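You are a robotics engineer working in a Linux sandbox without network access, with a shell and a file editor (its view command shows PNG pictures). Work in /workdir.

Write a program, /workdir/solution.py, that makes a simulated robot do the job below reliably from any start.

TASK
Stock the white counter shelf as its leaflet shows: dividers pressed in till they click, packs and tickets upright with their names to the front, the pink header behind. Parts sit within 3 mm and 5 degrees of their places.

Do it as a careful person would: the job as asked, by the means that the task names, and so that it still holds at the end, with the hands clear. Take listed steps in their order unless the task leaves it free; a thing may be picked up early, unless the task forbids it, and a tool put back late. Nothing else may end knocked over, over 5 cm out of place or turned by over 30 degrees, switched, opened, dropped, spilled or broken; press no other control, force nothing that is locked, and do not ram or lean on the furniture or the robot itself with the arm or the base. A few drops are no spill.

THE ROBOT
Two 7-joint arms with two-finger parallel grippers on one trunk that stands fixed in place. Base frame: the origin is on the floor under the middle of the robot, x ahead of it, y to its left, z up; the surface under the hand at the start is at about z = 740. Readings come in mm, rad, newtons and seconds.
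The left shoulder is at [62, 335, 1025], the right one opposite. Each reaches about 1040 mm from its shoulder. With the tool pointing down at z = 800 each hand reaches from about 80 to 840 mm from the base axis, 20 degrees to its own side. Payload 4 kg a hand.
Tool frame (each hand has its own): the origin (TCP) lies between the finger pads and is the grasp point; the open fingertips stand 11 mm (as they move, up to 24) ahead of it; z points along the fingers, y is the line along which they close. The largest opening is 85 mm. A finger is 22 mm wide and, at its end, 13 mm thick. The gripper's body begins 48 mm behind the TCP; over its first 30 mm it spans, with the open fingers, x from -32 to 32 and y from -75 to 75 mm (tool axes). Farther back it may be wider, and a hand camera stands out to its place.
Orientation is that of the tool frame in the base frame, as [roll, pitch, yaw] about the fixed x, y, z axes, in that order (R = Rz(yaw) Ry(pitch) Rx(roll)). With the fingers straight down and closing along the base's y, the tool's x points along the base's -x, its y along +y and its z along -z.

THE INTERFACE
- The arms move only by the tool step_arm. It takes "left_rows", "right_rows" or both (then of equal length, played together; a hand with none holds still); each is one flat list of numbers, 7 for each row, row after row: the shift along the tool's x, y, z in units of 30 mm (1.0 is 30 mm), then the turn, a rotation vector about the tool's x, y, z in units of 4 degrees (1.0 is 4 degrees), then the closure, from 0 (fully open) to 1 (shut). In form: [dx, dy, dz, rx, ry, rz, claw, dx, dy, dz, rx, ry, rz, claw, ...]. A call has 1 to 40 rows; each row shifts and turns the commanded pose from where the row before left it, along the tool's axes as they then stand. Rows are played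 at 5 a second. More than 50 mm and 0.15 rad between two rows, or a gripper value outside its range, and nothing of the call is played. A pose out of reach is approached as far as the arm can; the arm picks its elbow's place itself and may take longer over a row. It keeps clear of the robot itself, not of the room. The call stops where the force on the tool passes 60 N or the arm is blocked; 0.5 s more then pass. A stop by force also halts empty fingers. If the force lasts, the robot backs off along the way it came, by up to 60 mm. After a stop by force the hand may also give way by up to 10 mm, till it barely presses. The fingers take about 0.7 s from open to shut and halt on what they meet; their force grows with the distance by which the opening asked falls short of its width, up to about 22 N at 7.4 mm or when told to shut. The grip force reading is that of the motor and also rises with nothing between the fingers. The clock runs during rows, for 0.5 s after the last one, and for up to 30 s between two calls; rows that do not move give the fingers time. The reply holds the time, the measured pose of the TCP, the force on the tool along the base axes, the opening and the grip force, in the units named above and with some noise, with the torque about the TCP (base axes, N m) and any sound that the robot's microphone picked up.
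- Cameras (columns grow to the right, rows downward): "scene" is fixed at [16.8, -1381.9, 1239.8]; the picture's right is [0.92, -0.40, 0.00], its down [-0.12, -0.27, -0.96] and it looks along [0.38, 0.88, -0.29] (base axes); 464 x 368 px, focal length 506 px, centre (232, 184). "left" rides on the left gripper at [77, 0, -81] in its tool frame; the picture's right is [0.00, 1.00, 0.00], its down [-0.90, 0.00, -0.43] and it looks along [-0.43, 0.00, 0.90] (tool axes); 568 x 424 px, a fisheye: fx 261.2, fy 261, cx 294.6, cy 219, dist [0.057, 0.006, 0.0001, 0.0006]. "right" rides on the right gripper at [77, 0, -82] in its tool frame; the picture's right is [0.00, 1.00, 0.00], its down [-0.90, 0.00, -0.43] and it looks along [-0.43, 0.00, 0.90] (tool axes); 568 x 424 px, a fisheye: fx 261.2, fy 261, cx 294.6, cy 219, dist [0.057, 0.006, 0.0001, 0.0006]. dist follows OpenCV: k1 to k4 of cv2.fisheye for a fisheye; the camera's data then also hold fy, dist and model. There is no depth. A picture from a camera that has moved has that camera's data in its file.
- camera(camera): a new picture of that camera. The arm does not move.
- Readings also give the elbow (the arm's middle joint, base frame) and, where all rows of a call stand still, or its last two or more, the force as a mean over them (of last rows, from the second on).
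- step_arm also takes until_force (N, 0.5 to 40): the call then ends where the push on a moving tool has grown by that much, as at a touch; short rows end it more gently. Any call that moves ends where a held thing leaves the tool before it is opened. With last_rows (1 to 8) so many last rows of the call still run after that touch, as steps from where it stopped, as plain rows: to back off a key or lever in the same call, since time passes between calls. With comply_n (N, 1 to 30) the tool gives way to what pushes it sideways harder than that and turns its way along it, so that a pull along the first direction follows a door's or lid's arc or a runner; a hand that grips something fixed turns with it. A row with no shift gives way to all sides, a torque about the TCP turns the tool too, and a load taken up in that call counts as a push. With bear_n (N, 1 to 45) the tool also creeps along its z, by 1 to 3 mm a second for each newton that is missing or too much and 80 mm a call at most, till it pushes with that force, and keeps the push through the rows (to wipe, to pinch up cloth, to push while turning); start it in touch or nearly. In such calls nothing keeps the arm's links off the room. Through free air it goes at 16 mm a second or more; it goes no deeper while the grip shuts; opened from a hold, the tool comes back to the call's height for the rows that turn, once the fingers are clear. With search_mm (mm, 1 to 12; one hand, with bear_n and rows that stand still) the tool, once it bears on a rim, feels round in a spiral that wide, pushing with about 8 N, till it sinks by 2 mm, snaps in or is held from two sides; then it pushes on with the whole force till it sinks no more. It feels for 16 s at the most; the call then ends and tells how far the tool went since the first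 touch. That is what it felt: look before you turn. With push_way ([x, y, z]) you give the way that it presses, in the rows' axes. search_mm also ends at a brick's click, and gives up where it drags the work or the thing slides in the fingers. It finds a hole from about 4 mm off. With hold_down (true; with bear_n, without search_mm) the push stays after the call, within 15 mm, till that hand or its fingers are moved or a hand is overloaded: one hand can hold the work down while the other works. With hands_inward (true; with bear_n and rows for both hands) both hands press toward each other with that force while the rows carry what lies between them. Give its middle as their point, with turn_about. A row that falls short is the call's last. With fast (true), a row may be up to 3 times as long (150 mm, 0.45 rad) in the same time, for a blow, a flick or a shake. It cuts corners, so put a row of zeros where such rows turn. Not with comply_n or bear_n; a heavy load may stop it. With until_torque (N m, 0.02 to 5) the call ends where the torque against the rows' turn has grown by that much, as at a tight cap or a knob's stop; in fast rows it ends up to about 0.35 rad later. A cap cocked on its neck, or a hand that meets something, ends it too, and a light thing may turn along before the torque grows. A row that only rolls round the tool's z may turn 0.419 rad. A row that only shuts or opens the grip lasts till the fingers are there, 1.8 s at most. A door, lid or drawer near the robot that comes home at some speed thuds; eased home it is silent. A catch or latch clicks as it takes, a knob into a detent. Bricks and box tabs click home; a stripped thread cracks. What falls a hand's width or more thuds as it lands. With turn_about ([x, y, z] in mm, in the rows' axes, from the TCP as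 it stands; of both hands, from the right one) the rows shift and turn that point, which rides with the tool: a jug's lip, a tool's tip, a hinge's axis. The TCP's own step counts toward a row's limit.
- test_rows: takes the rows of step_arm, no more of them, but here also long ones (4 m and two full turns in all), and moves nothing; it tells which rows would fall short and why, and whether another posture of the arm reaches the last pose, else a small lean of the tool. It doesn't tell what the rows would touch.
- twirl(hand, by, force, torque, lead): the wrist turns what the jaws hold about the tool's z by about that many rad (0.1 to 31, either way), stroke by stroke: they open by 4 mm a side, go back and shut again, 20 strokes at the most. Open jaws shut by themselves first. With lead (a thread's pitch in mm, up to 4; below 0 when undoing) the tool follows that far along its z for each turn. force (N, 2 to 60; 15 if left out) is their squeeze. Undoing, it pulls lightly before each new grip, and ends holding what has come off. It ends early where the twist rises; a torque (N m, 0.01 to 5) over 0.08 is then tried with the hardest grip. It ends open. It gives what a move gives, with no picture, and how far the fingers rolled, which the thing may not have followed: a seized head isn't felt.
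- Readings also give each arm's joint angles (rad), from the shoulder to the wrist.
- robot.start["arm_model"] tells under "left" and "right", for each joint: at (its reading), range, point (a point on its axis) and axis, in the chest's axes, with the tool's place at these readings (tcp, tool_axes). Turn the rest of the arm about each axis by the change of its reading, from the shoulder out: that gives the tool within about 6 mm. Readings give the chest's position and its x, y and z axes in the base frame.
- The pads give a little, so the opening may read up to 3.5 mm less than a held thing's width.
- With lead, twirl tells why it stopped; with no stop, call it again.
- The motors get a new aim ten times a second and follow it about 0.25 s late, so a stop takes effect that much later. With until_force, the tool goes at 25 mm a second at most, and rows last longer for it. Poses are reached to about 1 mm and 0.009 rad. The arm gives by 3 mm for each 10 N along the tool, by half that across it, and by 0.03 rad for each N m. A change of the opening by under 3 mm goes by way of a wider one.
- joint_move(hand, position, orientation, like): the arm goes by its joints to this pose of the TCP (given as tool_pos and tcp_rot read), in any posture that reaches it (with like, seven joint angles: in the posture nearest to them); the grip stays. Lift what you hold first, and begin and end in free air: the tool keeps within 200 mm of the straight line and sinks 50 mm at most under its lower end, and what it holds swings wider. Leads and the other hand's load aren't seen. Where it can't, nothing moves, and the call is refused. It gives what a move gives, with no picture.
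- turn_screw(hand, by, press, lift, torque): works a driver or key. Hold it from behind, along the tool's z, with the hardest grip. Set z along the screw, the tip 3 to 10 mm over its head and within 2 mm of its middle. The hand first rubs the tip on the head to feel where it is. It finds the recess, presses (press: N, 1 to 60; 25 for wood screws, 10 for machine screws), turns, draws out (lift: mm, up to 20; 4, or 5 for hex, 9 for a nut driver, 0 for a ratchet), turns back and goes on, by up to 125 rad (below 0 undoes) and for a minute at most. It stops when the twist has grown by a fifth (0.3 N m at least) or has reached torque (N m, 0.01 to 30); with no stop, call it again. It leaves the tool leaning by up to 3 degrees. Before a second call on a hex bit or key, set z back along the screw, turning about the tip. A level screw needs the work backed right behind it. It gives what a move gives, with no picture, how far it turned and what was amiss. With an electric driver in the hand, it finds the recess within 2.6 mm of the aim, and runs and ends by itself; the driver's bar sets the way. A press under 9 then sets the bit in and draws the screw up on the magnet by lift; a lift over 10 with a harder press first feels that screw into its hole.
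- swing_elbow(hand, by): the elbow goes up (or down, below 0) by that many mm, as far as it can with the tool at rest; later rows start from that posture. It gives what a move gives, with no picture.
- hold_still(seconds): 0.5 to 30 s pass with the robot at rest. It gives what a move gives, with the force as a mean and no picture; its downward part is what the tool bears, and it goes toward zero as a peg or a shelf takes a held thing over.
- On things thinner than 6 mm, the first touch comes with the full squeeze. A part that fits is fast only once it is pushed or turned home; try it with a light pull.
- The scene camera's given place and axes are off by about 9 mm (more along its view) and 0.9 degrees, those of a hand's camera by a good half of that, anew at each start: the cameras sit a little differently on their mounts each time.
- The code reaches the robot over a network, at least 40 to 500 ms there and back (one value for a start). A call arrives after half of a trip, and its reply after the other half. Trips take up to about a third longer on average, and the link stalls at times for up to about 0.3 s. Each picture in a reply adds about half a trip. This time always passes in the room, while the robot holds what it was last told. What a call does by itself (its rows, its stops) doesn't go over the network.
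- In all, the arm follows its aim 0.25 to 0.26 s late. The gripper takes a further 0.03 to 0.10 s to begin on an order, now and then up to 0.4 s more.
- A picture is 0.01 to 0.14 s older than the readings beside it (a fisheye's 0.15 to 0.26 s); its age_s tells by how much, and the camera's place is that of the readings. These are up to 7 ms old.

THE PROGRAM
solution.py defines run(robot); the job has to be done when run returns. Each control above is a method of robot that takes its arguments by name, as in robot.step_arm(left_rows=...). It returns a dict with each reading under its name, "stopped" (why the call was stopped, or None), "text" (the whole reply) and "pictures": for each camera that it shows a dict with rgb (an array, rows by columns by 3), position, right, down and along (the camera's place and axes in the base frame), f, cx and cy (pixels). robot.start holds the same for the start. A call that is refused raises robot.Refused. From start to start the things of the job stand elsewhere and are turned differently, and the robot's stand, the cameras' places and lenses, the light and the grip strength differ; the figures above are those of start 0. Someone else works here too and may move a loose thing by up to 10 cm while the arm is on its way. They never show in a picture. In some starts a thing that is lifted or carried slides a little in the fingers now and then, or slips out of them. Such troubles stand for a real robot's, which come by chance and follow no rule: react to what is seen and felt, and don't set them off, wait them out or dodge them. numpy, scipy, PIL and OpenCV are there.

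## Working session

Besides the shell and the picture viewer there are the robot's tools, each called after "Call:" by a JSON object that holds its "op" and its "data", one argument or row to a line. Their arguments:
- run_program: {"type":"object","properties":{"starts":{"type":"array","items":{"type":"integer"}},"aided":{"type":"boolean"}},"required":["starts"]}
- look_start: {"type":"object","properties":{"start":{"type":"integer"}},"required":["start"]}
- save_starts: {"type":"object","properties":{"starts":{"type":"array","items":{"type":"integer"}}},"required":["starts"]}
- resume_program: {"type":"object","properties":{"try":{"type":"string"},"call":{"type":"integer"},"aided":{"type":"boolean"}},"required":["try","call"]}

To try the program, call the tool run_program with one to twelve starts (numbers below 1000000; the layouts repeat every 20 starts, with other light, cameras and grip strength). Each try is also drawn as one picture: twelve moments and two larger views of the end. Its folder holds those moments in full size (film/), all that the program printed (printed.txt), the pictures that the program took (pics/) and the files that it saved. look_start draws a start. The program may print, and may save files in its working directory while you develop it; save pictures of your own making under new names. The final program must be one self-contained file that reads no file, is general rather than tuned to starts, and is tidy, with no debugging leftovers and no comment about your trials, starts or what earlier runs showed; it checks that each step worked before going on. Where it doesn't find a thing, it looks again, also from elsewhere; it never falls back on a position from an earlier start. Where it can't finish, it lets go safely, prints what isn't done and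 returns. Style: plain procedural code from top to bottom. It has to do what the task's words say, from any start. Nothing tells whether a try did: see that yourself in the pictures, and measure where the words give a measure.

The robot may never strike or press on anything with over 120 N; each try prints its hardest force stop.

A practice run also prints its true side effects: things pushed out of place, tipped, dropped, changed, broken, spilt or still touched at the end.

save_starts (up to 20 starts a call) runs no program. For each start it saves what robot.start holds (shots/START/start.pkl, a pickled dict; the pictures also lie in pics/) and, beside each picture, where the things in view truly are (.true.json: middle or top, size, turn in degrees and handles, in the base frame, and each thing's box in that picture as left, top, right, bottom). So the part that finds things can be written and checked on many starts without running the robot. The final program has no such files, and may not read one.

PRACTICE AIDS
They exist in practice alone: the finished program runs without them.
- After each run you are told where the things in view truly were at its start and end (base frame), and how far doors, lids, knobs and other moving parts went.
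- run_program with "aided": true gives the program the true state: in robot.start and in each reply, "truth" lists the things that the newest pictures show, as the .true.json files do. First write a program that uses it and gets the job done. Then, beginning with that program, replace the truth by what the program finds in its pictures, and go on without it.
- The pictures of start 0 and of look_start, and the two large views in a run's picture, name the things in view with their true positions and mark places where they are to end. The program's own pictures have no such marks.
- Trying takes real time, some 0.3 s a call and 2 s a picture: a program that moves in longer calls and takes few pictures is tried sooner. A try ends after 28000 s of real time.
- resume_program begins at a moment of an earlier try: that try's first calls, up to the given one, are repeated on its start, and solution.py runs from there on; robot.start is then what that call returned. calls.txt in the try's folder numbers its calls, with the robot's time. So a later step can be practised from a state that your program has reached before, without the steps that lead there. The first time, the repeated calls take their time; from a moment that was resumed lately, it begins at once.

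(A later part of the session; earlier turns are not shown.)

```bash
cd /workdir; cat dev/p2_see.py
```

```text
# Shapes. A box is its lowest and its highest corner. The shelf's frame lies on the table under the
# middle of its lanes, a part's frame in its middle; x is the width, y points to the back, z up.

TABLE = 740.0
LANES = {'white': -144.0, 'yellow': -48.0, 'blue': 48.0, 'black': 144.0}
CORNERS = np.array([[x, y, z] for x in (0, 1) for y in (0, 1) for z in (0, 1)])


def box(x0, x1, y0, y1, z0, z1):
    return np.array([[x0, y0, z0], [x1, y1, z1]], float)


def centred(*size):
    return np.outer([-0.5, 0.5], size)


def grown(b, by):
    return b + np.outer([-1, 1], np.ones(3) * by)


def corners(b):
    return b[0] + CORNERS * (b[1] - b[0])


def lattice(b, step):
    """Points that fill a box up to its faces."""
    axes = [np.linspace(low, high, int(np.ceil((high - low) / step)) + 1) for low, high in b.T]
    return np.stack(np.meshgrid(*axes), -1).reshape(-1, 3)


def frame_of(b, step):
    """Points along a box's twelve edges."""
    points = lattice(b, step)
    return points[(np.isclose(points, b[0]) | np.isclose(points, b[1])).sum(1) >= 2]


def pillow():
    """Points on a pack: a box with round edges and slightly bulging sides."""
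    half, radius = np.array([37.3, 21.6, 35.7]), 9.5
    p = np.sin(lattice(centred(2, 2, 2), 0.17) * np.pi / 2)
    p = p[abs(p).max(1) > 0.999] * half
    core = np.clip(p, radius - half, half - radius)
    p = core + radius * unit(p - core)
    return p * (1 - (p / half) ** 2 @ [[0, 0.035, 0], [0.04, 0, 0], [0, 0.075, 0]])


def blade():
    arc = np.radians(np.arange(0, 91, 18))
    side = np.r_[[[59, -18]], np.c_[48 + 11 * np.cos(arc), 15 + 11 * np.sin(arc)]]
    return np.array([[x, sign * y, z] for x in (-1.5, 1.5) for sign in (-1, 1) for y, z in side])


SHELF_WALLS = [box(-196, 196, -80.5, 73.5, 0, 10), box(-196, 196, -66.5, -62.5, 0, 28),
               box(-196, -192, -66.5, 62.5, 0, 60), box(192, 196, -66.5, 62.5, 0, 60),
               box(-196, 196, 62.5, 73.5, 0, 75), box(-93.7, 93.7, 62.5, 73.5, 0, 91)]
SHELF_WALLS += [box(u - 31.4, u + 31.4, -79.9, -70.1, 0, 22) for u in LANES.values()]
SHELF_SLOTS = [box(-91.2, 91.2, 64.8, 71.2, 75, 91)]
SHELF_SLOTS += [box(u - 28.8, u + 28.8, -77.3, -72.7, 11, 22) for u in LANES.values()]
SHELF_BOXES = SHELF_WALLS + [box(-192, 192, -62.5, 62.5, 0, 20)]

SIZE = {'divider': (12, 123, 52), 'pack': (84, 44, 71.5), 'ticket': (56, 3, 36), 'header': (180, 4, 62)}
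PIECES = {'divider': [blade(), corners(box(-6, 6, -61.5, 61.5, -26, -18))],
          'pack': [pillow()],
          'ticket': [corners(centred(*SIZE['ticket']))],
          'header': [corners(centred(*SIZE['header']))],
          'shelf': [corners(b) for b in SHELF_BOXES]}
BOXES = {kind: [np.array([p.min(0), p.max(0)]) for p in pieces] for kind, pieces in PIECES.items()}
BOXES.update({'pack': [centred(*SIZE['pack'])], 'table': [box(-2000, 2000, -2000, 2000, -50, 0)],
              'leaflet': [box(-210, 210, -3, 6, z, z + 39) for z in range(0, 310, 39)],
              'ticket rack': [box(-31.5, 31.5, -5, 5, -26, -6), box(-52, 52, -18, 18, -26, -18)],
              'header rack': [box(-93, 93, -5.5, 5.5, -39, -15), box(-106, 106, -18, 18, -39, -31)]})
CORE = {'divider': (5, 120, 52), 'pack': (72, 41, 68), 'ticket': (56, 3, 36), 'header': (180, 4, 62),
        'shelf': (392, 150, 56)}
STRIPE = np.array([[-34, -15.6, 34.7], [34, -15.6, 34.7], [34, -9.8, 35.7], [-34, -9.8, 35.7]])
CHANCE = np.random.default_rng(0)
SEEDS = 9000


def fingertip(width):
    """How far the fingertips stand ahead of the TCP at this opening."""
    return 24.3 - 57 * (1 - np.sqrt(1 - ((width / 2 - 6) / 57) ** 2))


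def gripper_boxes(width):
    """Boxes in the tool frame that hold the fingers, their links and the gripper's body."""
    w, tip = width / 2, fingertip(width)
    side = [box(-11, 11, w, w + 13, tip - 20, tip), box(-11, 11, w, w + 16, tip - 40, tip - 20),
            box(-14, 14, w, w + 32, tip - 58, tip - 40), box(-20, 20, 0.6 * w, w + 10, tip - 75, tip - 45),
            box(-20, 20, 12, 72, -100, tip - 66)]
    return side + [b[::-1] * [0, -1, 0] + b * [1, 0, 1] for b in side] + [box(-38, 38, -45, 45, -150, -72)]


# Pictures. Colours are told apart by log(R/G), log(G/B) and log brightness, all taken against the
# table's wood; each shade has a middle and a spread.

SHADES = [('wood', (0, 0, 0), (0.06, 0.08, 0.45)), ('wood', (0.12, 0.12, -0.8), (0.06, 0.1, 0.45)),
          ('white', (-0.22, -0.35, 0.55), (0.08, 0.08, 0.35)), ('white', (-0.2, -0.32, -0.02), (0.08, 0.08, 0.22)),
          ('black', (-0.2, -0.32, -0.88), (0.1, 0.1, 0.32)), ('black', (-0.07, -0.12, -1.25), (0.08, 0.11, 0.33)),
          ('blue', (-0.66, -0.63, 0.15), (0.14, 0.09, 0.5)), ('yellow', (-0.1, 0.38, 0.2), (0.05, 0.14, 0.5)),
          ('pink', (0.55, -0.62, 0.1), (0.22, 0.13, 0.5)), ('teal', (-0.7, -0.28, -0.1), (0.2, 0.07, 0.5)),
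          ('orange', (0.2, 0.03, 0.25), (0.06, 0.1, 0.35)), ('ochre', (0.04, 0.39, 0.05), (0.04, 0.12, 0.4))]
GREYS = ['white', 'black']
STRIPES = {'white': 'orange', 'yellow': 'ochre', 'blue': 'white', 'black': 'teal'}


def tones(picture):
    r, g, b = np.log(cv2.GaussianBlur(picture['rgb'].astype(np.float32), (0, 0), 0.6) + 6).transpose(2, 0, 1)
    return np.dstack([r - g, g - b, (r + g + b) / 3])


def look(hand):
    picture = robot.camera(camera=hand)['pictures'][hand]
    pose = shift(*picture['position'])
    pose[:3, :3] = Rotation.from_matrix(np.c_[picture['right'], picture['down'], picture['along']]).as_matrix()
    tone = tones(picture)
    view = {'hand': hand, 'pose': pose, 'picture': picture, 'tones': tone, 'tool': tool(hand), 'opening': opening(hand)}
    if hand not in wood_tone:
        wood_tone[hand] = np.median(tone[(abs(tone[..., :2] - [0.28, 0.42]) < [0.2, 0.24]).all(2)], 0)
    odds = {}
    for colour, middle, spread in SHADES:
        distance = (((tone - np.float32(wood_tone[hand] + middle)) / np.float32(spread)) ** 2).sum(2)
        odds[colour] = odds.get(colour, 0) + (1 + distance / 6) ** -5
    total = sum(odds.values())
    view['shares'] = {colour: (255 * odd / total).astype(np.uint8) for colour, odd in odds.items()}
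    return view


def share(view, colours):
    """For each pixel, how likely it is to be of one of these colours."""
    return sum(view['shares'][colour].astype(np.float32) for colour in colours) / 255


def eye(view):
    return view['pose'] @ mount[view['hand']]


def project(view, points, camera=None):
    picture = view['picture']
    p = apply(inv(eye(view) if camera is None else camera), points)
    r = np.hypot(p[..., 0], p[..., 1]) + 1e-9
    angle = np.arctan2(r, p[..., 2])
    scale = angle * np.polyval([*picture['dist'][::-1], 1], angle ** 2) / r
    return p[..., :2] * scale[..., None] * [picture['f'], picture['fy']] + [picture['cx'] - 0.5, picture['cy'] - 0.5]


def sample(image, pixels, mode=cv2.INTER_LINEAR):
    return cv2.remap(image, pixels.astype(np.float32), None, mode)


def crosses(points, origins, boxes):
    """Which of the segments from the points to the origins pass through a box."""
    way = origins - points + 1e-9
    hit = np.zeros(way.shape[:-1], bool)
    for low, high in boxes:
        a, b = (low - points) / way, (high - points) / way
        enter, leave = np.minimum(a, b).max(-1), np.maximum(a, b).min(-1)
        hit |= (leave > np.maximum(enter, 0)) & (enter < 1)
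    return hit


def hidden(points, origin, pose, boxes, margin):
    return crosses(apply(inv(pose), points), apply(inv(pose), origin), [grown(b, margin) for b in boxes])


def cover(mask, view, pose, boxes):
    """Clears the pixels of the mask in which these boxes appear."""
    for b in boxes:
        pixels = project(view, apply(pose, frame_of(b, 25)))
        cv2.fillConvexPoly(mask, cv2.convexHull(np.round(pixels).astype(np.int32)), 0)


def clear_pixels(view):
    """A mask of the pixels that show neither the gripper nor the dark rim of the lens."""
    if 'clear' not in view:
        picture = view['picture']
        mask = np.zeros(picture['rgb'].shape[:2], np.uint8)
        cv2.circle(mask, (round(picture['cx']), round(picture['cy'])), round(1.12 * picture['f']), 1, -1)
        cover(mask, view, view['tool'], gripper_boxes(view['opening']))
        view['clear'] = cv2.erode(mask, np.ones((5, 5), np.uint8), borderValue=0)
    return view['clear']


# Fitting shapes to the edges in pictures.

def along_ring(ring, step):
    """Points along a closed chain of corners, each with the chain's direction there."""
    ways = np.roll(ring, -1, 0) - ring
    lengths = norm(ways, axis=1) + 1e-9
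    ends = np.cumsum(lengths)
    s = np.arange(step / 2, ends[-1], step)
    k = np.searchsorted(ends, s)
    ways = ways[k] / lengths[k, None]
    return ring[k] + (s - ends[k] + lengths[k])[:, None] * ways, ways


def outline(kind, origin, step):
    """Points on a shape's outline as seen from the origin, with the shape to their left."""
    found = []
    for i, piece in enumerate(PIECES[kind]):
        rays = piece - origin
        ahead = (rays / norm(rays, axis=1, keepdims=True)).mean(0)
        first = np.cross(ahead, np.eye(3)[abs(ahead).argmin()])
        flat = rays @ np.c_[first, np.cross(ahead, first)] / (rays @ ahead).clip(1e-3)[:, None]
        hull = cv2.convexHull(flat.astype(np.float32), clockwise=True, returnPoints=False)[:, 0]
        points, ways = along_ring(piece[hull], step)
        outward = np.cross(points - origin, ways)
        beside = points + 0.7 * outward / (norm(outward, axis=1, keepdims=True) + 1e-9)
        free = ~crosses(origin + 9 * (beside - origin), origin, BOXES[kind][:i] + BOXES[kind][i + 1:])
        found.append((points[free], ways[free]))
    return tuple(np.concatenate(a) for a in zip(*found))


def shelf_rims(origin):
    """Points on those upper edges of the shelf that show from the origin, with the top face to their left."""
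    rims = [along_ring(corners(b)[[3, 7, 5, 1]], 5) for b in SHELF_SLOTS]
    for b in SHELF_WALLS:
        points, ways = along_ring(corners(b)[[1, 5, 7, 3]], 5)
        beside = points + np.cross(ways, [0, 0, 1]) - [0, 0, 0.5]
        free = ~crosses(beside, beside + 0.01, SHELF_BOXES)
        rims.append((points[free], ways[free]))
    points, ways = (np.concatenate(a) for a in zip(*rims))
    shown = ~crosses(points, origin, [grown(b, -0.25) for b in SHELF_BOXES])
    return points[shown], ways[shown]


def find_edges(view, image, pose, points, ways, reach):
    """Looks across each predicted edge point for the picture's edge; in a one-channel image, for a rising one.

    Gives the points for which one was found, their edge pixels, the directions across them, and how
    many points were in view."""
    pixels = project(view, apply(pose, points))
    along = project(view, apply(pose, points + ways)) - pixels
    along /= norm(along, axis=1, keepdims=True) + 1e-9
    across = along[:, ::-1] * [1, -1]
    steps = np.arange(-4 * reach - 2, 4 * reach + 3) / 4
    lines = pixels[:, None] + steps[:, None] * across[:, None]
    if not len(lines):
        return points, pixels, across, 0
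    values = sum(sample(image, lines + k * along[:, None], cv2.INTER_CUBIC) for k in (-1, 0, 1)) / 3
    change = values[:, 4:] - values[:, :-4]
    strength = change if image.ndim == 2 else norm(change, axis=2) / np.sqrt(3)
    k = strength[:, 1:-1].argmax(1) + 1
    before, peak, after = (strength[np.arange(len(k)), k + i] for i in (-1, 0, 1))
    offset = steps[k + 2] + 0.125 * (before - after) / (before - 2 * peak + after - 1e-9)
    seen = sample(clear_pixels(view), lines, cv2.INTER_NEAREST).all(1)
    found = seen & (peak > 4) & (peak > before) & (peak >= after)
    return points[found], (pixels + offset[:, None] * across)[found], across[found], seen.sum()


def solve(errors, start, give, scale):
    """Robust least squares; give tells how far each unknown may be expected to lie from zero."""
    x, free = np.array(start, float), np.flatnonzero(give)
    prior = (0.7 / np.asarray(give, float)[free]) ** 2
    for _ in range(4):
        e = errors(x)
        J = np.array([(errors(x + 1e-5 * d) - e) / 1e-5 for d in np.eye(len(x))[free]]).T
        weighted = J.T / (1 + (e / scale) ** 2)
        x[free] -= np.linalg.solve(weighted @ J + np.diag(prior), weighted @ e + prior * x[free])
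    return x, errors(x)


def edge_errors(matches, pose, mounted=None):
    return np.concatenate([((project(view, apply(pose, points), mounted if mounted is None else view['pose'] @ mounted) - pixels)
                            * across).sum(1) for view, points, pixels, across, _ in matches])


def in_the_way(view, points, others):
    """Which of the points lie behind one of the other things, or next to its outline."""
    origin = eye(view)[:3, 3]
    blocked = np.zeros(len(points), bool)
    for other in others:
        if norm(other['pose'][:2, 3] - points[:, :2], axis=1).min(initial=1e9) < 320:
            blocked |= hidden(points + 2 * unit(origin - points), origin, other['pose'], BOXES[other['kind']], 1.0)
    return blocked


def fit_shelf(views, guess, others=(), calibrate=False, doubt=30.0):
    """Fits the shelf's pose, known to within doubt, to one hand's views; with calibrate, also how that camera sits.

    The outline against the wood gives the rough fit, the rims the fine one."""
    hand, x = views[0]['hand'], np.zeros(12)
    mounted = mount[hand]
    give = np.r_[np.multiply([1, 1, 0, 0, 0, 0.004], doubt), np.multiply([3, 3, 5, 0.007, 0.007, 0.007], calibrate)]
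    for rough, reach in ((True, 20), (True, 10), (True, 5), (False, 3), (False, 3), (False, 2), (False, 1.5)):
        pose, matches = guess @ twist(x), []
        for view in views:
            origin = apply(inv(pose), eye(view)[:3, 3])
            if rough:
                points, ways = outline('shelf', origin, 4)
                image = -20 * share(view, ['wood'])
            else:
                points, ways = shelf_rims(origin)
                image = view['picture']['rgb'][..., 2].astype(np.float32)
            shown = ~in_the_way(view, apply(pose, points), others)
            matches.append((view, *find_edges(view, image, pose, points[shown], ways[shown], reach)))
        if sum(len(match[1]) for match in matches) < 30:
            return guess, 0.0
        x, e = solve(lambda x: edge_errors(matches, guess @ twist(x), mounted @ twist(x[6:])), x, give, 0.25 * reach)
        mount[hand] = mounted @ twist(x[6:])
        for view in views * calibrate:
            view.pop('clear', None)
    return guess @ twist(x), (abs(e) < 1).sum() / sum(match[-1] for match in matches)


def colours_of(part):
    """The colours that a part's body may show in the light or in the shade, its own first; a ticket's back is grey."""
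    own = list(LANES) if part['colour'] == 'mixed' else [part['colour']]
    return own + [grey for grey in GREYS if part['kind'] in ('divider', 'ticket') and grey not in own]


def likeness(view, colours):
    """As share; but in front of the shelf, white tells nothing of a part whose own colour is another."""
    beside = np.ones(view['picture']['rgb'].shape[:2], np.uint8)
    if 'white' in colours[1:]:
        cover(beside, view, shelf['pose'], SHELF_BOXES)
    return share(view, colours) - share(view, ['white']) * (1 - beside)


def crease(kind, origin):
    """Points on the edge where a card's face meets its top; it lies close to the outline and is easily taken for it."""
    half = np.divide(SIZE[kind], 2)
    edge = lattice(box(-1, 1, 1, 1, 1, 1) * half * [1, np.sign(origin[1]), 1], 2.5)
    shown = np.full(len(edge), origin[2] > half[2] and abs(origin[1]) > 0.2 * norm(origin))
    return edge[shown], np.tile([1.0, 0, 0], (shown.sum(), 1))


def fit_part(part, views, guess, give, others=(), within=12, about=None):
    """Fits a part's outline to the views, from within so many pixels: first to its colour, then to edges of any kind.

    Give is its freedom along and about the base's axes, or those of about. Gives the pose and the share of
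    the outline that lies on an edge."""
    about = shift(*guess[:3, 3]) if about is None else about
    x, rest = np.zeros(6), inv(about) @ guess
    stripe = [STRIPES[part['colour']]] if part['kind'] == 'pack' else []
    for reach in [reach for reach in (12, 7, 4.5, 4, 3, 2, 1.5) if reach <= within]:
        pose, matches = about @ twist(x) @ rest, []
        for view in views:
            origin = apply(inv(pose), eye(view)[:3, 3])
            contours = [(*outline(part['kind'], origin, 2.5), colours_of(part) + stripe)]
            if stripe and unit(origin - STRIPE[0])[2] > 0.4:
                contours.append((*along_ring(STRIPE, 1.5), stripe))
            if within <= 2:
                contours.append((*crease(part['kind'], origin), None))
            for points, ways, colours in contours:
                shown = ~in_the_way(view, apply(pose, points), others)
                image = 20 * likeness(view, colours) if reach > 4 else view['picture']['rgb'].astype(np.float32)
                matches.append((view, *find_edges(view, image, pose, points[shown], ways[shown], reach)))
        if sum(len(match[1]) for match in matches) < 12:
            return guess, 0.0
        x, e = solve(lambda x: edge_errors(matches, about @ twist(x) @ rest), x, give, 0.3 * reach)
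    return about @ twist(x) @ rest, (abs(e) < 1).sum() / sum(match[-1] for match in matches)


# Searching by colour. A pose scores by how much more of the colour lies inside its outline than around it.

def colour_maps(colours, views, others):
    """For each view where these colours are, and which pixels count: not those of known things of such colour."""
    maps = []
    for view in views:
        counts = clear_pixels(view).copy()
        for other in others:
            if other['colour'] in (colours[:1] if other['kind'] == 'shelf' else colours + ['mixed']):
                cover(counts, view, other['pose'], [grown(b, 1.5) for b in BOXES[other['kind']]])
        maps.append((view, np.dstack([likeness(view, colours) * counts, counts])))
    return maps


def edge_maps(maps):
    """The same kind of maps, of how sharply the pictures change."""
    edges = []
    for view, image in maps:
        counts = cv2.erode(image[..., 1], np.ones((7, 7)))
        slope = gaussian_gradient_magnitude(view['tones'][..., 2], 1.1)
        edges.append((view, np.dstack([np.minimum(slope / 0.03, 1) * counts, counts])))
    return edges


def mean_colour(maps, poses, points, half=None):
    """The colour's mean at these points for each pose, and in how many views they show.

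    With half, the points lie on the edges of a box of that half size, and only its outline counts."""
    placed, total = apply_each(poses, points), np.zeros((len(poses), 2))
    for view, image in maps:
        values = sample(image, project(view, placed))
        if half is not None:
            origin = np.einsum('nij,ni->nj', poses[:, :3, :3], eye(view)[:3, 3] - poses[:, :3, 3])
            facing = np.isclose(abs(points), half) & (np.sign(points) * origin[:, None] > half)
            values *= (facing.sum(2) == 1)[..., None]
        total += values.mean(1)
    return total[:, 0] / (total[:, 1] + 1e-6), total[:, 1]


def contrast(maps, kind, poses):
    core = centred(*CORE[kind])
    step = max(CORE[kind]) / 4
    inside, shown = mean_colour(maps, poses, lattice(core * 0.88, step))
    around, _ = mean_colour(maps, poses, frame_of(grown(core, 5), step), core[1] + 5)
    return (inside - around) * np.minimum(1, shown / min(2.0, 0.7 * len(maps)))


def climb(scoring, pose, loose, spreads):
    """Moves a pose over the table while its score grows; if loose, also up and down and out of level. Gives score and pose."""
    for spread in spreads:
        for _ in range(3):
            steps = CHANCE.normal(size=(81, 6)) * spread * np.array([1, 1, loose, loose / 40, loose / 40, 1 / 40])
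            steps[0] = 0
            tries = np.tile(pose, (len(steps), 1, 1))
            tries[:, :3, 3] += steps[:, :3]
            tries[:, :3, :3] = Rotation.from_rotvec(steps[:, 3:]).as_matrix() @ pose[:3, :3]
            scores = scoring(tries)
            pose = tries[scores.argmax()]
            if scores.max() < scores[0] + 0.02:
                break
    return scores.max(), pose


def search(kind, maps, spots, rests, loose=False, count=4):
    """The best matching poses, with their scores, among these ways to rest on these spots."""
    seeds = []
    for height in {round(rest[2, 3], 1) for rest in rests}:
        centres = np.array([shift(x, y, z + height) for x, y, z in spots])
        colour, shown = mean_colour(maps, centres, corners(centred(2, 2, 2)))
        around, _ = mean_colour(maps, centres, frame_of(centred(1.4, 1.4, 0) * max(CORE[kind]), max(CORE[kind]) / 2))
        likely = np.argsort((around / 2 - colour) * np.minimum(1, shown / min(2.0, 0.7 * len(maps))))[:SEEDS // len(rests)]
        seeds += [centres[likely] @ shift(z=-height) @ rest for rest in rests if round(rest[2, 3], 1) == height]
    seeds = np.concatenate(seeds)
    scoring = partial(contrast, maps, kind)
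    scores, found = scoring(seeds), []
    for _ in range(count):
        pose = seeds[scores.argmax()]
        scores[(norm(seeds[:, :3, 3] - pose[:3, 3], axis=1) < 20) & (abs(seeds[:, :3, :3] * pose[:3, :3]).sum(1).min(1) > 0.8)] = -1
        lengthwise = np.array([shift(*np.eye(3)[np.argmax(CORE[kind])] * step) for step in range(-60, 61, 4)])
        slid = climb(scoring, pose, loose, (5, 3.5))[1] @ lengthwise
        found.append(climb(scoring, slid[scoring(slid).argmax()], loose, (2.5, 1.5, 1)))
    return sorted(found, key=lambda item: -item[0])


def stripe_scores(part, views, poses):
    """How much more of its stripe's colour a pack has on the stripe than beside it, in each of these similar poses."""
    above = [view for view in views if unit(apply(inv(poses[0]), eye(view)[:3, 3]) - STRIPE[0])[2] > 0.25]
    maps = colour_maps([STRIPES[part['colour']]], above, [])
    line = lattice(box(-30, 30, -14, -11.5, 35.3, 35.3), 2.5)
    return mean_colour(maps, poses, line)[0] - mean_colour(maps, poses @ shift(y=8), line)[0]


# Print. The upper part of a front face is sampled on a grid, given in fractions of the part's size.

FACE = np.dstack(np.broadcast_arrays(np.linspace(-0.43, 0.43, 49), -0.5, np.linspace(0.42, -0.14, 21)[:, None]))


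def showing(part, pose, views):
    """The views that show a part's front in this pose, the best first."""
    points, found = apply(pose, FACE[::4, ::6].reshape(-1, 3) * CORE[part['kind']]), []
    for view in views:
        origin = apply(inv(pose), eye(view)[:3, 3])
        clear = sample(clear_pixels(view), project(view, points[None]), cv2.INTER_NEAREST)[0] > 0
        if unit(origin)[1] < -0.2 and (clear & ~in_the_way(view, points, [other for other in parts if other is not part])).mean() > 0.85:
            found.append((origin[1] / norm(origin) ** 3, view))
    return [view for _, view in sorted(found, key=lambda item: item[0])]


def face_tones(kind, view, poses):
    points = apply_each(poses, FACE.reshape(-1, 3) * CORE[kind])
    return sample(view['tones'], project(view, points)).reshape(-1, *FACE.shape)


def lettering(tone):
    return gaussian_filter(tone[..., 2], 1.2, axes=(-2, -1)) - gaussian_filter(tone[..., 2], 6, axes=(-2, -1))


def print_match(part, pose, views, unseen=0.0):
    """How well the print that a part shows about this pose agrees with the print that it showed at first.

    A faint pattern counts for little. The header has the same print on its back."""
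    sides = [pose, pose @ HALF_TURN][:1 + (part['kind'] == 'header')]
    seen = [lettering(face_tones(part['kind'], view, side[None])[0]) for side in sides for view in showing(part, side, views)]
    known = lettering(part['face'])[2:-2, 2:-2]
    return max((cv2.matchTemplate(letters, known, cv2.TM_CCOEFF_NORMED).max() * min(1, 2 * letters.std() / known.std())
                for letters in seen), default=unseen)


def print_scores(part, views, poses):
    """As print_match, but at exactly these poses, and as the mean of views that all show the face."""
    seen = lettering(np.array([face_tones(part['kind'], view, poses) for view in views])).reshape(len(views), len(poses), -1)
    return (unit(seen) @ unit(lettering(part['face']).ravel())).mean(0)


def search_print(part, views, anchor):
    """The likeliest poses of a ticket that stands or leans near the anchor, found by its print in each view.

    One view tells the line of sight; along it, the ticket is put on each height that can bear it there."""
    grid = np.dstack(np.broadcast_arrays(np.arange(-130, 131), 0, np.arange(65, -66, -1)[:, None]))
    hits, poses = [], []
    for view, angle, lean in product(views, range(-30, 31, 15), range(-75, 46, 15)):
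        plane, origin = anchor @ turn('z', angle) @ turn('x', lean), eye(view)[:3, 3]
        if unit(apply(inv(plane), origin))[1] < -0.25:
            pixels = project(view, apply(plane, grid))
            scores = cv2.matchTemplate(lettering(sample(view['tones'], pixels)), lettering(part['face']), cv2.TM_CCOEFF_NORMED)
            coloured = cv2.blur(sample(view['shares'][part['colour']] * clear_pixels(view), pixels), FACE.shape[1::-1], anchor=(0, 0))
            _, score, _, (column, row) = cv2.minMaxLoc(scores * (coloured[:scores.shape[0], :scores.shape[1]] > 70))
            hits.append((score, origin, plane @ shift(*grid[row, column] - FACE[0, 0] * CORE['ticket'])))
    for (_, origin, pose), height in product(sorted(hits, key=lambda hit: -hit[0])[:3], (0, 10.5, 21)):
        sight = apply(pose, FACE.mean((0, 1)) * CORE['ticket']) - origin
        poses.append(shift(*sight * (TABLE + height - bottom('ticket', pose)) / sight[2]) @ pose)
    note('print hits', np.array(sorted([hit[0] for hit in hits])[::-1][:5]))
    return poses
```

```bash
cd /workdir; cat dev/p3_room.py
```

```text
# The room as far as it is known. Each thing has a kind, a colour and a pose. A part also gets a place,
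# and while it is carried, the hand and its pose in that hand's tool frame.

shelf = {'kind': 'shelf', 'colour': 'white'}
fixtures = [{'kind': 'table', 'colour': 'wood', 'pose': shift(z=TABLE)}]
parts = []
work_area = np.zeros((2, 3))
PARKED = {'right': pointing_down(380, -480, 1020, -60), 'left': pointing_down(330, 430, 1020, 55)}
MAP_ORIGIN, MAP_CELL, MAP_SIZE = np.array([0, -900]), 3.0, (350, 600)
# How high a carried part goes over the table and over other things, and the TCP for the knuckles to clear the packs.
CARRY_HEIGHT, CARRY_GAP, TCP_HEIGHT = 40.0, 18.0, 84.0


def name(part):
    return part['kind'] if part['kind'] == 'divider' else f"{part['colour']} {part['kind']}"


def places_of(part):
    """The places that the leaflet shows for such a part, in the shelf's frame, in the order of filling."""
    u = LANES.get(part['colour'])
    return {'divider': [(96, 0, 37), (0, 0, 37), (-96, 0, 37)], 'pack': [(u, 29, 55.75), (u, -29, 55.75)],
            'ticket': [(u, -75, 29)], 'header': [(0, 68, 106)]}[part['kind']]


def all_but(part=None):
    return [thing for thing in fixtures + parts if thing is not part and not thing.get('lost')]


def box_corners(kind, pose):
    return apply(pose, np.concatenate([corners(b) for b in BOXES[kind]]))


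def bottom(kind, pose):
    return box_corners(kind, pose)[:, 2].min()


@lru_cache
def gripper_points(width):
    camera, wrist = box(38, 100, -28, 28, -125, -68), box(-46, 46, -46, 46, -330, -150)
    return np.concatenate([lattice(b, 6 if b[1, 2] > -50 else 16) for b in gripper_boxes(width) + [camera, wrist]])


def clearance(points, things):
    """How near the points come to any of the things, of which none counts as thinner than 9 mm; below zero inside one."""
    nearest = 60.0
    for thing in things:
        local = apply(inv(thing['pose']), points)
        low, high = local.min(0), local.max(0)
        for b in BOXES[thing['kind']]:
            b = grown(b, (9 - b[1] + b[0]).clip(0) / 2)
            if np.maximum(b[0] - high, low - b[1]).max() < nearest:
                beyond = np.maximum(b[0] - local, local - b[1])
                nearest = min(nearest, (norm(beyond.clip(0), axis=1) + beyond.max(1).clip(max=0)).min())
    return nearest


def room_for(width, poses, things):
    return min(clearance(apply(T, gripper_points(round(width))), things) for T in poses)


def travel(hand, goal):
    """Takes the empty hand to the goal, above everything and, where the leaflet is in the way, in front of it."""
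    if hand in wound_up:
        unwind(hand)
    here, width = tool(hand), asked_opening[hand]
    if max(apart(here, goal)) < 15:
        return move(hand, goal)
    tallest = max([TABLE + 92] + [box_corners(part['kind'], part['pose'])[:, 2].max() for part in parts])
    ends = [shift(z=max(0, tallest + 15 - apply(T, gripper_points(round(width)))[:, 2].min())) @ T for T in (here, goal)]
    for back in (0, 60, 120):
        stops = [ends[0]] + [shift(-back) @ T for T in ends if back] + [ends[1]]
        if room_for(width, way_through(hand, stops, 45)[2::2] + ends, [f for f in fixtures if f['kind'] == 'leaflet']) > 5:
            break
    else:
        stops = ends
    move(hand, *stops, goal)


def unwind(hand):
    """An arm that has fallen short or passed a part over may have turned its wrist or elbow the other way round."""
    wound_up.remove(hand)
    with suppress(Mishap):
        travel(hand, PARKED[hand])
    take_posture(hand, PARKED[hand])


def make_way_for(hand):
    """Parks the other hand."""
    other = HANDS[1 - HANDS.index(hand)]
    if apart(tool(other), PARKED[other])[0] > 20:
        travel(other, PARKED[other])


def map_cells(points):
    return np.clip(np.round((points[..., :2] - MAP_ORIGIN) / MAP_CELL).astype(np.int32), 0, np.subtract(MAP_SIZE, 1))


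def skyline(things):
    """A map of how high the things stand above the table."""
    heights = np.zeros(MAP_SIZE, np.float32)
    blocks = [apply(thing['pose'], corners(b)) for thing in things for b in BOXES[thing['kind']]]
    for block in sorted(blocks, key=lambda block: block[:, 2].max()):
        cv2.fillConvexPoly(heights, cv2.convexHull(map_cells(block)[:, ::-1].copy()), block[:, 2].max() - TABLE)
    return heights


def beneath(heights, footprint, margin):
    """The map of the greatest height under a footprint, for each place of its origin."""
    cells = np.round(footprint[:, 1::-1] / MAP_CELL).astype(np.int32)
    pad = round(margin / MAP_CELL)
    half = abs(cells).max() + pad
    kernel = np.zeros((2 * half + 1,) * 2, np.uint8)
    cv2.fillConvexPoly(kernel, cv2.convexHull(cells + half), 1)
    return cv2.dilate(heights, cv2.dilate(kernel, cv2.getStructuringElement(cv2.MORPH_ELLIPSE, (2 * pad + 1,) * 2)))


def route(part, goal):
    """Poses of the tool that bring the held part to the goal, round things rather than high over them.

    The way has two straight legs; the part is turned where they meet."""
    kind, hand, held = part['kind'], part['hand'], part['held']
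    ends = tool(hand) @ held, goal
    load = np.r_[box_corners(kind, np.eye(4)), apply(inv(held), corners(centred(22, opening(hand) + 26, 0)))]
    heights = skyline(all_but(part))
    bends = np.r_[[T[:3, 3] for T in ends], lattice(work_area, 15)]
    cost, levels = 0, []
    for T in ends:
        line = T[:3, 3] + np.linspace(0, 1, 120)[:, None, None] * (bends - T[:3, 3])
        under = beneath(heights, load @ T[:3, :3].T, 4)[tuple(map_cells(line).T)].max(1)
        levels.append((under + CARRY_GAP).clip(max(CARRY_HEIGHT, TCP_HEIGHT - (T @ inv(held))[2, 3] + bottom(kind, T))))
        there = np.tile(T @ inv(held), (len(bends), 1, 1))
        there[:, :2, 3] += (bends - T[:3, 3])[:, :2]
        cost = cost + (norm((bends - T[:3, 3])[:, :2], axis=1) + 30) * levels[-1] + 1e6 * ~in_reach(hand, there)
    swept = np.concatenate([apply(turn('z', angle), load @ T[:3, :3].T) for T in ends for angle in range(0, 360, 15)])
    if apart(*ends)[1] > 3:
        levels.append(np.maximum(beneath(heights, swept, 6)[tuple(map_cells(bends).T)] + CARRY_GAP, levels[1]))
    best = (cost + 150 * levels[-1]).argmin()
    first, second, turning = (levels[i][best] for i in (0, 1, -1))
    stops = [(0, ends[0][:3, 3], first), (0, bends[best], first), (0, bends[best], turning), (1, bends[best], turning),
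             (1, bends[best], second), (1, goal[:3, 3], second)]
    poses = []
    for end, (x, y, _), level in stops:
        T = ends[end]
        pose = shift(x - T[0, 3], y - T[1, 3], TABLE + level - bottom(kind, T)) @ T @ inv(held)
        if not poses or max(apart(pose, poses[-1])) > 0.5:
            poses.append(pose)
    note('route', name(part), bends[best][:2], first, turning, second)
    return poses + [goal @ inv(held)]
```

```bash
cd /workdir; cat dev/p4_find.py
```

```text
# Finding things.

READY = {'left': pointing_down(450, 250, 1020, 20), 'right': pointing_down(450, -230, 1020, -20)}
ON_THE_LEVEL, ANY_WAY = [10, 10, 0, 0, 0, 0.2], [10, 10, 10, 0.2, 0.2, 0.2]
IN_RACKS, RACK_FLOOR, RACK_PITCH = ('ticket', 'header'), 8.0, 75.0

# Places to look from, as x and y from the shelf, height above the table and heading.
SHELF_VIEWS = {'left': [(0, 130, 150, 10), (0, 150, 160, 90), (-50, 170, 170, 180)],
               'right': [(0, -110, 150, -20), (0, 90, 150, 0), (-20, 100, 150, -90), (-50, 0, 170, -180), (0, -130, 160, -90)]}
# Parts of the table: the hand that looks, the area from the shelf, what may stand there, and the views.
AREAS = [('left', box(-200, 230, 180, 520, 0, 0), 'pack',
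          [(0, 420, 200, 90), (90, 330, 200, 30), (-60, 350, 200, 30), (-40, 250, 200, 270)]),
         ('right', box(-200, 230, -500, -180, 0, 0), 'pack',
          [(-40, -260, 200, -270), (0, -450, 200, -90), (110, -350, 200, -30), (-60, -330, 200, -30)]),
         ('right', box(-290, -100, -460, -200, RACK_FLOOR, RACK_FLOOR), 'header',
          [(-230, -320, 170, -30), (-190, -290, 170, -140), (-190, -340, 170, -180)]),
         ('right', box(-290, -100, -190, 120, 0, 0), 'divider',
          [(-180, 70, 150, -270), (-180, -150, 150, -90), (-180, -30, 150, -20)]),
         ('right', box(-290, -130, 20, 360, RACK_FLOOR, RACK_FLOOR), 'ticket',
          [(-220, 70, 120, 0), (-220, 170, 120, 0), (-220, 270, 120, 0)])]
STOCK = [('pack', colour) for colour in LANES] * 2 + [('header', 'pink')] + [('ticket', 'mixed')] * 4 + [('divider', 'black')] * 3


def view_from(hand, x, y, height, yaw):
    """A picture from this place, or from as near to it as the arm and the things around allow."""
    T = pointing_down(x, y, TABLE + height, yaw)
    for _ in range(40):
        excess = wrist_turn(hand, T) - np.clip(wrist_turn(hand, T), 4 - WRIST_RANGE, WRIST_RANGE - 4)
        T = T @ turn('z', excess)
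        if not reaches(hand, T):
            T = shift(*unit(T[:2, 3] - SHOULDER[hand][:2]) * (12 if extension(hand, T) < 400 else -12)) @ T
        elif room_for(asked_opening[hand], [T], all_but()) < 15:
            T = shift(-8, 0, 12) @ T
        else:
            break
    with suppress(Mishap):
        travel(hand, T)
    return look(hand)


def views_by_shelf(hand, places, offset=(0, 0, 0)):
    make_way_for(hand)
    x, y = shelf['pose'][:2, 3]
    return [view_from(hand, *np.add((x + dx, y + dy, height), offset), yaw) for dx, dy, height, yaw in places]


def standing(kind, headings=range(0, 180, 12)):
    """Upright poses over the origin."""
    return [turn('z', angle) @ shift(z=SIZE.get(kind, CORE[kind])[2] / 2) for angle in headings]


def lying(kind, leans=(90,)):
    """Poses over the origin in which a part has fallen over by so many degrees."""
    sides = [turn(axis, lean) for axis in {'divider': 'y', 'pack': 'xy'}.get(kind, 'x') for lean in leans]
    return [turn('z', angle) @ shift(z=-bottom(kind, side)) @ side for side in sides for angle in range(0, 180, 12)]


def find_leaflet(views):
    """The leaflet leans back behind the shelf. Its lower part hides the wood, and its sides show as edges."""
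    spots = lattice(box(80, 180, -200, 200, 0, 0), 5) + shelf['pose'][:3, 3]
    poses = np.array([shift(*spot) for spot in spots]) @ turn('z', -90) @ turn('x', -30)
    wood = colour_maps(['wood'], views, [{**shelf, 'colour': 'wood'}])
    edges, scores = edge_maps(wood), 0
    bands = [(1, box(214, 238, 0, 0, 5, 125)), (0.5, box(0, 200, 0, 0, -15, -3)),
             (-1, box(180, 204, 0, 0, 5, 125)), (-0.5, box(0, 200, 0, 0, 3, 15)), (-3, box(4, 202, 0, 0, 4, 124))]
    for side in ([1, 1, 1], [-1, 1, 1]):
        edge, shown = mean_colour(edges, poses, lattice(box(210, 210, 0, 0, 5, 280), 8) * side)
        scores += 2 * edge * np.minimum(1, shown)
        scores += sum(weight * mean_colour(wood, poses, lattice(band, 12) * side)[0] for weight, band in bands)
    note('leaflet', poses[scores.argmax()][:2, 3] - shelf['pose'][:2, 3], scores.max())
    return {'kind': 'leaflet', 'colour': 'mixed', 'pose': shift(-5) @ poses[scores.argmax()]}


def find_shelf(hand, seen):
    """Measures the shelf's pose, and with it how this hand's camera sits; gives the views that served for it."""
    spots = lattice(box(350, 750, -400, 150, TABLE, TABLE), 12)
    for attempt in range(3):
        guesses = [shelf.get('pose')]
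        if attempt or 'pose' not in shelf:
            found = search('shelf', colour_maps(['white'], seen, []), spots, standing('shelf', range(-130, -49, 10)), count=6)
            guesses = [shift(z=TABLE - pose[2, 3]) @ pose for _, pose in found]
            shelf['pose'] = guesses[0]
            fixtures[1:] = shelf, find_leaflet(seen)
        views = views_by_shelf(hand, SHELF_VIEWS[hand], (-15 * attempt, 0, 20 * attempt))
        for pose in guesses:
            for _ in range(2):
                pose, quality = fit_shelf(views, pose, calibrate=True)
            note('shelf', hand, pose[:2, 3], heading(pose), quality, mount[hand][:3, 3], 1000 * rotvec(mount[hand]))
            if quality > 0.74:
                shelf['pose'] = pose
                fixtures[1:] = shelf, find_leaflet(seen + views)
                return views
            mount[hand] = np.eye(4)
        seen = seen + [view_from(hand, 430, y, 300, heading(READY[hand])) for y in (-200, 0)]
    raise Mishap('the shelf was not found')


def rack_for(part, pose):
    in_rack = part['kind'] in IN_RACKS and tilt(pose) < 10 and abs(bottom(part['kind'], pose) - TABLE - RACK_FLOOR) < 1.5
    return [{'kind': part['kind'] + ' rack', 'colour': 'wood', 'pose': pose}] * int(in_rack)


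def likely_side(part, views, pose):
    """Tells a part's sides apart by its print, by a pack's stripe, and by the way it stood and would topple."""
    last = part.get('pose', shelf['pose'])
    toppled = unit((pose - last)[:3, 3] * [1, 1, 0]) + [0, 0, 1]
    score = 0.1 * pose[:3, 0] @ last[:3, 0] + 0.03 * pose[:3, 2] @ toppled
    if 'face' in part:
        score += print_match(part, pose, views, unseen=0.5 if part['kind'] == 'ticket' else 0.35)
    if part['kind'] == 'pack':
        return score * ('pose' in part) + stripe_scores(part, views, pose[None])[0]
    return 3 * score * (part['kind'] in IN_RACKS)


def overlap(part, pose):
    """The share of the part that would lie inside other things in this pose; slots and grooves may hold some of it."""
    points = apply(pose, lattice(centred(*CORE[part['kind']]), 8))
    inside = {thing['kind']: False for thing in all_but(part)}
    for thing in all_but(part):
        inside[thing['kind']] |= hidden(points, points + 0.01, thing['pose'], BOXES[thing['kind']], -2)
    return sum(max(0, mask.mean() - 0.4 * (kind in ('shelf', part['kind'] + ' rack'))) for kind, mask in inside.items())


def fit_card(part, views, pose):
    """A standing card's outline and crease are easily taken for each other, so it is fitted from several starts."""
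    others = all_but(part) + rack_for(part, pose)
    fits = [fit_part(part, views, pose @ shift(y=dv), [2, 2, 0, 0, 0, 0.03], others, within=2) for dv in (0, 1.5, -1.5, 3, -3)]
    return max(fits, key=lambda fit: fit[1])


def best_match(part, views, spots, rests, loose=False):
    """Searches for a part by its colour and fits its outline; gives how well it matches, and its pose.

    A grey patch of the room can pass for a white or a black pack, but it has no stripe."""
    others, fits = all_but(part), []
    for other in others:
        if other['kind'] in SIZE:
            spots = spots[(norm(spots[:, :2] - other['pose'][:2, 3], axis=1) > 25) | (spots[:, 2] > other['pose'][2, 3] + 20)]
    found = search(part['kind'], colour_maps(colours_of(part), views, others), spots, rests, loose)
    for score, pose in [(score, pose) for score, pose in found[:2] if score > found[0][0] - 0.15]:
        spun = pose @ twist(np.r_[0, 0, 0, np.pi * upward_axis(pose)])
        for guess in [pose, spun] + [pose @ HALF_TURN, spun @ HALF_TURN] * int(tilt(pose) > 45 and part['kind'] != 'divider'):
            fitted, quality = fit_part(part, views, guess, ANY_WAY if loose else ON_THE_LEVEL, others + rack_for(part, guess))
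            if part['kind'] in IN_RACKS and not loose:
                fitted, quality = fit_card(part, views, fitted)
            quality *= max(0, 1 - 2.5 * overlap(part, fitted)) * (clearance(fitted[None, :3, 3], others) > -2)
            fits.append((score + quality + likely_side(part, views, fitted), score, quality, fitted))
    _, score, quality, pose = max(fits, key=lambda fit: fit[0])
    note('match', name(part), loose, pose[:3, 3], heading(pose), tilt(pose), score, quality, np.array([fit[0] for fit in fits]))
    match = np.sqrt(max(0, score) * quality)
    if part['kind'] == 'pack' and part['colour'] in GREYS and tilt(pose) < 10:
        match += 0.4 * (stripe_scores(part, views, pose[None])[0] - 0.6)
    return match, pose


def next_in_rack(part, views):
    """The tickets stand in a row, so each further one is looked for beside those already found."""
    known = [other['pose'] for other in parts if other['kind'] == 'ticket']
    maps, matches = colour_maps(colours_of(part), views, all_but(part)), [(0, known[0])]
    for guess in [pose @ shift(side * RACK_PITCH) for pose in known for side in (-1, 1)]:
        if min(apart(guess, pose)[0] for pose in known) > RACK_PITCH / 2:
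            pose, quality = fit_card(part, views, guess)
            matches.append((0.15 + np.sqrt(max(0, contrast(maps, 'ticket', pose[None])[0]) * quality), pose))
    note('row', np.array([match[0] for match in matches]))
    return max(matches, key=lambda match: match[0])


def find_standing(part, areas, margin):
    """Looks for a part where and how such parts stand at first; gives how well it matches, and its pose."""
    kind = part['kind']
    if kind == 'ticket' and not margin and any(other['kind'] == kind for other in parts):
        return next_in_rack(part, areas[-1])
    spread, step = (12, 6) if kind in IN_RACKS else (48, 12) if kind == 'divider' and not margin else (90, 12)
    rests = standing(kind, range(-90 - spread, -89 + spread, step))
    matches = [best_match(part, views, lattice(grown(area, [margin, margin, 0]) + shelf['pose'][:3, 3], 4 if kind == 'ticket' else 7), rests)
               for (_, area, there, _), views in zip(AREAS, areas) if there == kind]
    return max(matches, key=lambda match: match[0])


def line_up(tickets):
    """The tickets stand evenly spaced in one rack, so the three that agree best tell where each is, with its slot."""
    tickets.sort(key=lambda ticket: ticket['pose'][1, 3])
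    rows = [np.polyfit(kept, [tickets[k]['pose'][:3, 3] for k in kept], 1, full=True) for kept in combinations(range(len(tickets)), 3)]
    step, first = min(rows, key=lambda row: row[1].sum())[0]
    for k, ticket in enumerate(tickets):
        pose = shift(*first + k * step) @ turn('z', np.degrees(np.arctan2(-step[1], -step[0])))
        note('line up', (inv(pose) @ ticket['pose'])[:2, 3], heading(inv(pose) @ ticket['pose']))
        if max(apart(pose, ticket['pose'])) < 5:
            ticket['pose'][:] = pose


def read_prints(areas):
    """Notes what the printed faces look like, and gives the tickets their colours by comparing them."""
    for part in [part for part in parts if part['kind'] != 'divider']:
        views = showing(part, part['pose'], [view for area, views in zip(AREAS, areas) if area[2] == part['kind'] for view in views])
        if not views and part['kind'] in IN_RACKS:
            views = showing(part, part['pose'], look_around(*part['pose'][:2, 3], 130))
        twins = [other for other in parts if part['kind'] == 'pack' and name(other) == name(part) and 'face' not in other]
        for each in ([part] + twins) * bool(views):
            each['face'] = face_tones(part['kind'], views[0], part['pose'][None])[0]
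    if any('face' not in part for part in parts if part['kind'] in IN_RACKS):
        raise Mishap('a card cannot be read')
    tickets = [part for part in parts if part['kind'] == 'ticket']
    for colour, weights in (('yellow', [0, 1, 0]), ('blue', [-1, -1, 0]), ('white', [0, 0, 1]), ('black', [0, 0, -1])):
        tickets.sort(key=lambda ticket: ticket['face'].mean((0, 1)) @ weights)
        tickets.pop()['colour'] = colour


def survey():
    """Finds the shelf, the leaflet and all parts."""
    for hand, T in READY.items():
        asked_opening[hand], mount[hand] = FULL_OPENING, np.eye(4)
        take_posture(hand, T)
    overview = [look(hand) for hand in HANDS]
    from_left = find_shelf('left', overview)
    find_shelf('right', overview + from_left)
    mount['left'] = np.eye(4)
    for _ in range(2):
        fit_shelf(from_left, shelf['pose'], calibrate=True, doubt=0.5)
    note('left again', mount['left'][:3, 3], 1000 * rotvec(mount['left']))
    areas, missing = [[] for _ in AREAS], list(STOCK)
    for attempt, offset in enumerate([(0, 0, 0), (-40, 50, 40), (40, -50, 20)]):
        for (hand, _, kind, places), views in zip(AREAS, areas):
            if kind in dict(missing):
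                views += views_by_shelf(hand, places, offset)
        for kind, colour in list(missing):
            part = {'kind': kind, 'colour': colour, 'place': None, 'hand': None, 'done': False, 'mishaps': 0, 'blocked': []}
            match, part['pose'] = find_standing(part, areas, 40 * attempt)
            if match > 0.52 - 0.04 * attempt:
                missing.remove((kind, colour))
                parts.append(part)
                fixtures.extend(rack_for(part, part['pose']))
    if missing:
        raise Mishap('not found: ' + ', '.join(name({'kind': kind, 'colour': colour}) for kind, colour in missing))
    line_up([part for part in parts if part['kind'] == 'ticket'])
    read_prints(areas)
    middles = np.array([thing['pose'][:3, 3] for thing in parts + [shelf]])
    work_area[:] = box(middles[:, 0].min() + 20, shelf['pose'][0, 3] + 70, middles[:, 1].min(), middles[:, 1].max(), TABLE, TABLE)


def look_around(x, y, height):
    """Pictures of a spot from four sides."""
    hand = 'right' if y < 0 or extension('right', pointing_down(x, y, TABLE + 140, 0)) < 700 else 'left'
    make_way_for(hand)
    set_opening(hand, FULL_OPENING)
    headings = bearing(hand, shift(x, y)) + np.array([45, 135, 225, 315])
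    if wrist_turn(hand, tool(hand)) > 0:
        headings = headings[::-1]
    return [view_from(hand, *apply(shift(x, y) @ turn('z', yaw), [-30, 0, 0])[:2], height, yaw) for yaw in headings]


def by_the_pockets(part, views, middle):
    """Against the stocked shelf a ticket's colour tells little, so there it is looked for by its print."""
    anchor = shelf['pose'] @ shift(apply(inv(shelf['pose']), [*middle, 0])[0], -82, 25)
    maps, matches = colour_maps(colours_of(part), views, all_but(part)), [(0, anchor)]
    heights, foot = TABLE + skyline(all_but(part)), lattice(box(-28, 28, 0, 0, -18, -18), 4)
    for guess in search_print(part, views, anchor):
        shown = showing(part, guess, views)

        def scoring(poses):
            risen = abs(apply_each(poses, foot) - apply(guess, foot))[..., 2].mean(1)
            return print_scores(part, shown, poses) + 0.2 * contrast(maps, 'ticket', poses) - 0.02 * risen

        if shown:
            _, pose = climb(scoring, guess, True, (3, 3, 2, 2, 1.5, 1, 1, 0.6, 0.4))
            afloat = max(0, (apply(pose, foot)[:, 2] - heights[tuple(map_cells(apply(pose, foot)).T)]).min())
            agreement = print_scores(part, shown, pose[None])[0] * (1 - 2.5 * overlap(part, pose)) - 0.01 * afloat
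            matches.append((min(2 * agreement - 0.75, agreement - 0.04), pose))
            note('by print', pose[:3, 3], heading(pose), tilt(pose), len(shown), matches[-1][0])
    return max(matches, key=lambda match: match[0])


def in_the_shelf(part, views):
    """At its place in the shelf a card is best known by its print, and a white pack by its stripe and its edges."""
    guess = shelf['pose'] @ shift(*part['place'])
    if part['kind'] in IN_RACKS:
        return print_match(part, guess, views), guess
    spots = np.array([guess @ shift(*spot) for spot in lattice(box(-9, 9, -70, 10, 0, 0), 2)])
    poses = np.concatenate([spots @ turn('z', angle) for angle in range(-24, 25, 4)])
    pose, quality = fit_part(part, views, poses[stripe_scores(part, views, poses).argmax()], ON_THE_LEVEL, all_but(part), within=4)
    note('white on white', pose[:3, 3], heading(pose), quality)
    return 0.9 * quality, pose


def find_near(part, views, middle, reach):
    """Looks for a part that may stand, lie or lean, on the table, in the shelf or on top of other things."""
    kind = part['kind']
    spots = lattice(box(-reach, reach, -reach, reach, TABLE, TABLE), 7) + [*middle, 0]
    spots = np.unique(spots.clip(*work_area + [[-95, -145, 0], [200, 110, 0]]), axis=0)
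    spots[:, 2] += np.minimum(skyline([shelf])[tuple(map_cells(spots).T)], 20)
    places = np.array([*apply(shelf['pose'], places_of(part)), *(f['pose'][:3, 3] for f in fixtures if f['kind'] == kind + ' rack')])
    level = best_match(part, views, np.r_[spots, places - standing(kind)[0][:3, 3]], standing(kind))
    if part['place'] and norm(places[0, :2] - middle) < 130 and (kind in IN_RACKS or part['colour'] == 'white'):
        level = max(level, in_the_shelf(part, views), key=lambda match: match[0])
    if kind == 'pack':
        level = max(level, best_match(part, views, spots, lying(kind)), key=lambda match: match[0])
    rise = np.outer(TABLE + skyline(all_but(part))[tuple(map_cells(spots).T)] - spots[:, 2], [0, 0, 1])
    raised = [(spots + fraction * rise)[(25 < rise[:, 2]) & (rise[:, 2] < 100)] for fraction in (0.5, 1)]
    rests = standing(kind) + lying(kind, (90,) if kind == 'pack' else (-60, -30, 30, 60, 90))
    loose = best_match(part, views, np.concatenate([spots, *raised]), rests, loose=True)
    if kind == 'ticket':
        loose = max(loose, by_the_pockets(part, views, middle), key=lambda match: match[0])
    if level[0] > loose[0] - 0.05:
        return level
    return loose[0], levelled(loose[1]) if tilt(loose[1]) < 3 else loose[1]


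def knocked_neighbours(part, views, middle):
    """The loose parts round a spot that are no longer seen where they stood."""
    near = [other for other in parts if other is not part and not other['done'] and norm(other['pose'][:2, 3] - middle) < 125]
    fits = [fit_part(other, views, other['pose'], ON_THE_LEVEL, all_but(other), within=3) for other in near]
    note('neighbours', [(name(o), round(q, 2), np.round(apart(T, o['pose']), 1).tolist()) for o, (T, q) in zip(near, fits)])
    return [other for other, (pose, quality) in zip(near, fits) if quality < 0.5 or max(apart(pose, other['pose'])) > 4]


def find_again(part):
    """Looks for a part that is not where it was, first near there and then farther off; it may have upset others."""
    middle = part['pose'][:2, 3]
    for height, reach in ((150, 130), (130, 50), (240, 280), (140, 50)):
        views = look_around(*middle, height)
        part['lost'] = True
        upset = knocked_neighbours(part, views, middle) if reach == 130 else []
        for other in upset:
            other['lost'] = True
        match, pose = find_near(part, views, middle, reach)
        note('again', name(part), pose[:3, 3], heading(pose), tilt(pose), match, truth_error(part, pose))
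        found = match > (0.6 if reach > 50 else 0.5) and norm(pose[:2, 3] - middle) < 75
        middle = (pose if reach > 50 else part['pose'])[:2, 3]
        part.update(lost=False, pose=pose if found or match > 0.7 else part['pose'])
        for other in upset:
            match, pose = find_near(other, views, other['pose'][:2, 3], 100)
            note('upset', name(other), pose[:3, 3], heading(pose), tilt(pose), match, truth_error(other, pose))
            other.update(lost=False, pose=pose if match > 0.55 else other['pose'])
        if found:
            return
    raise Mishap(f'the {name(part)} was not found')
```

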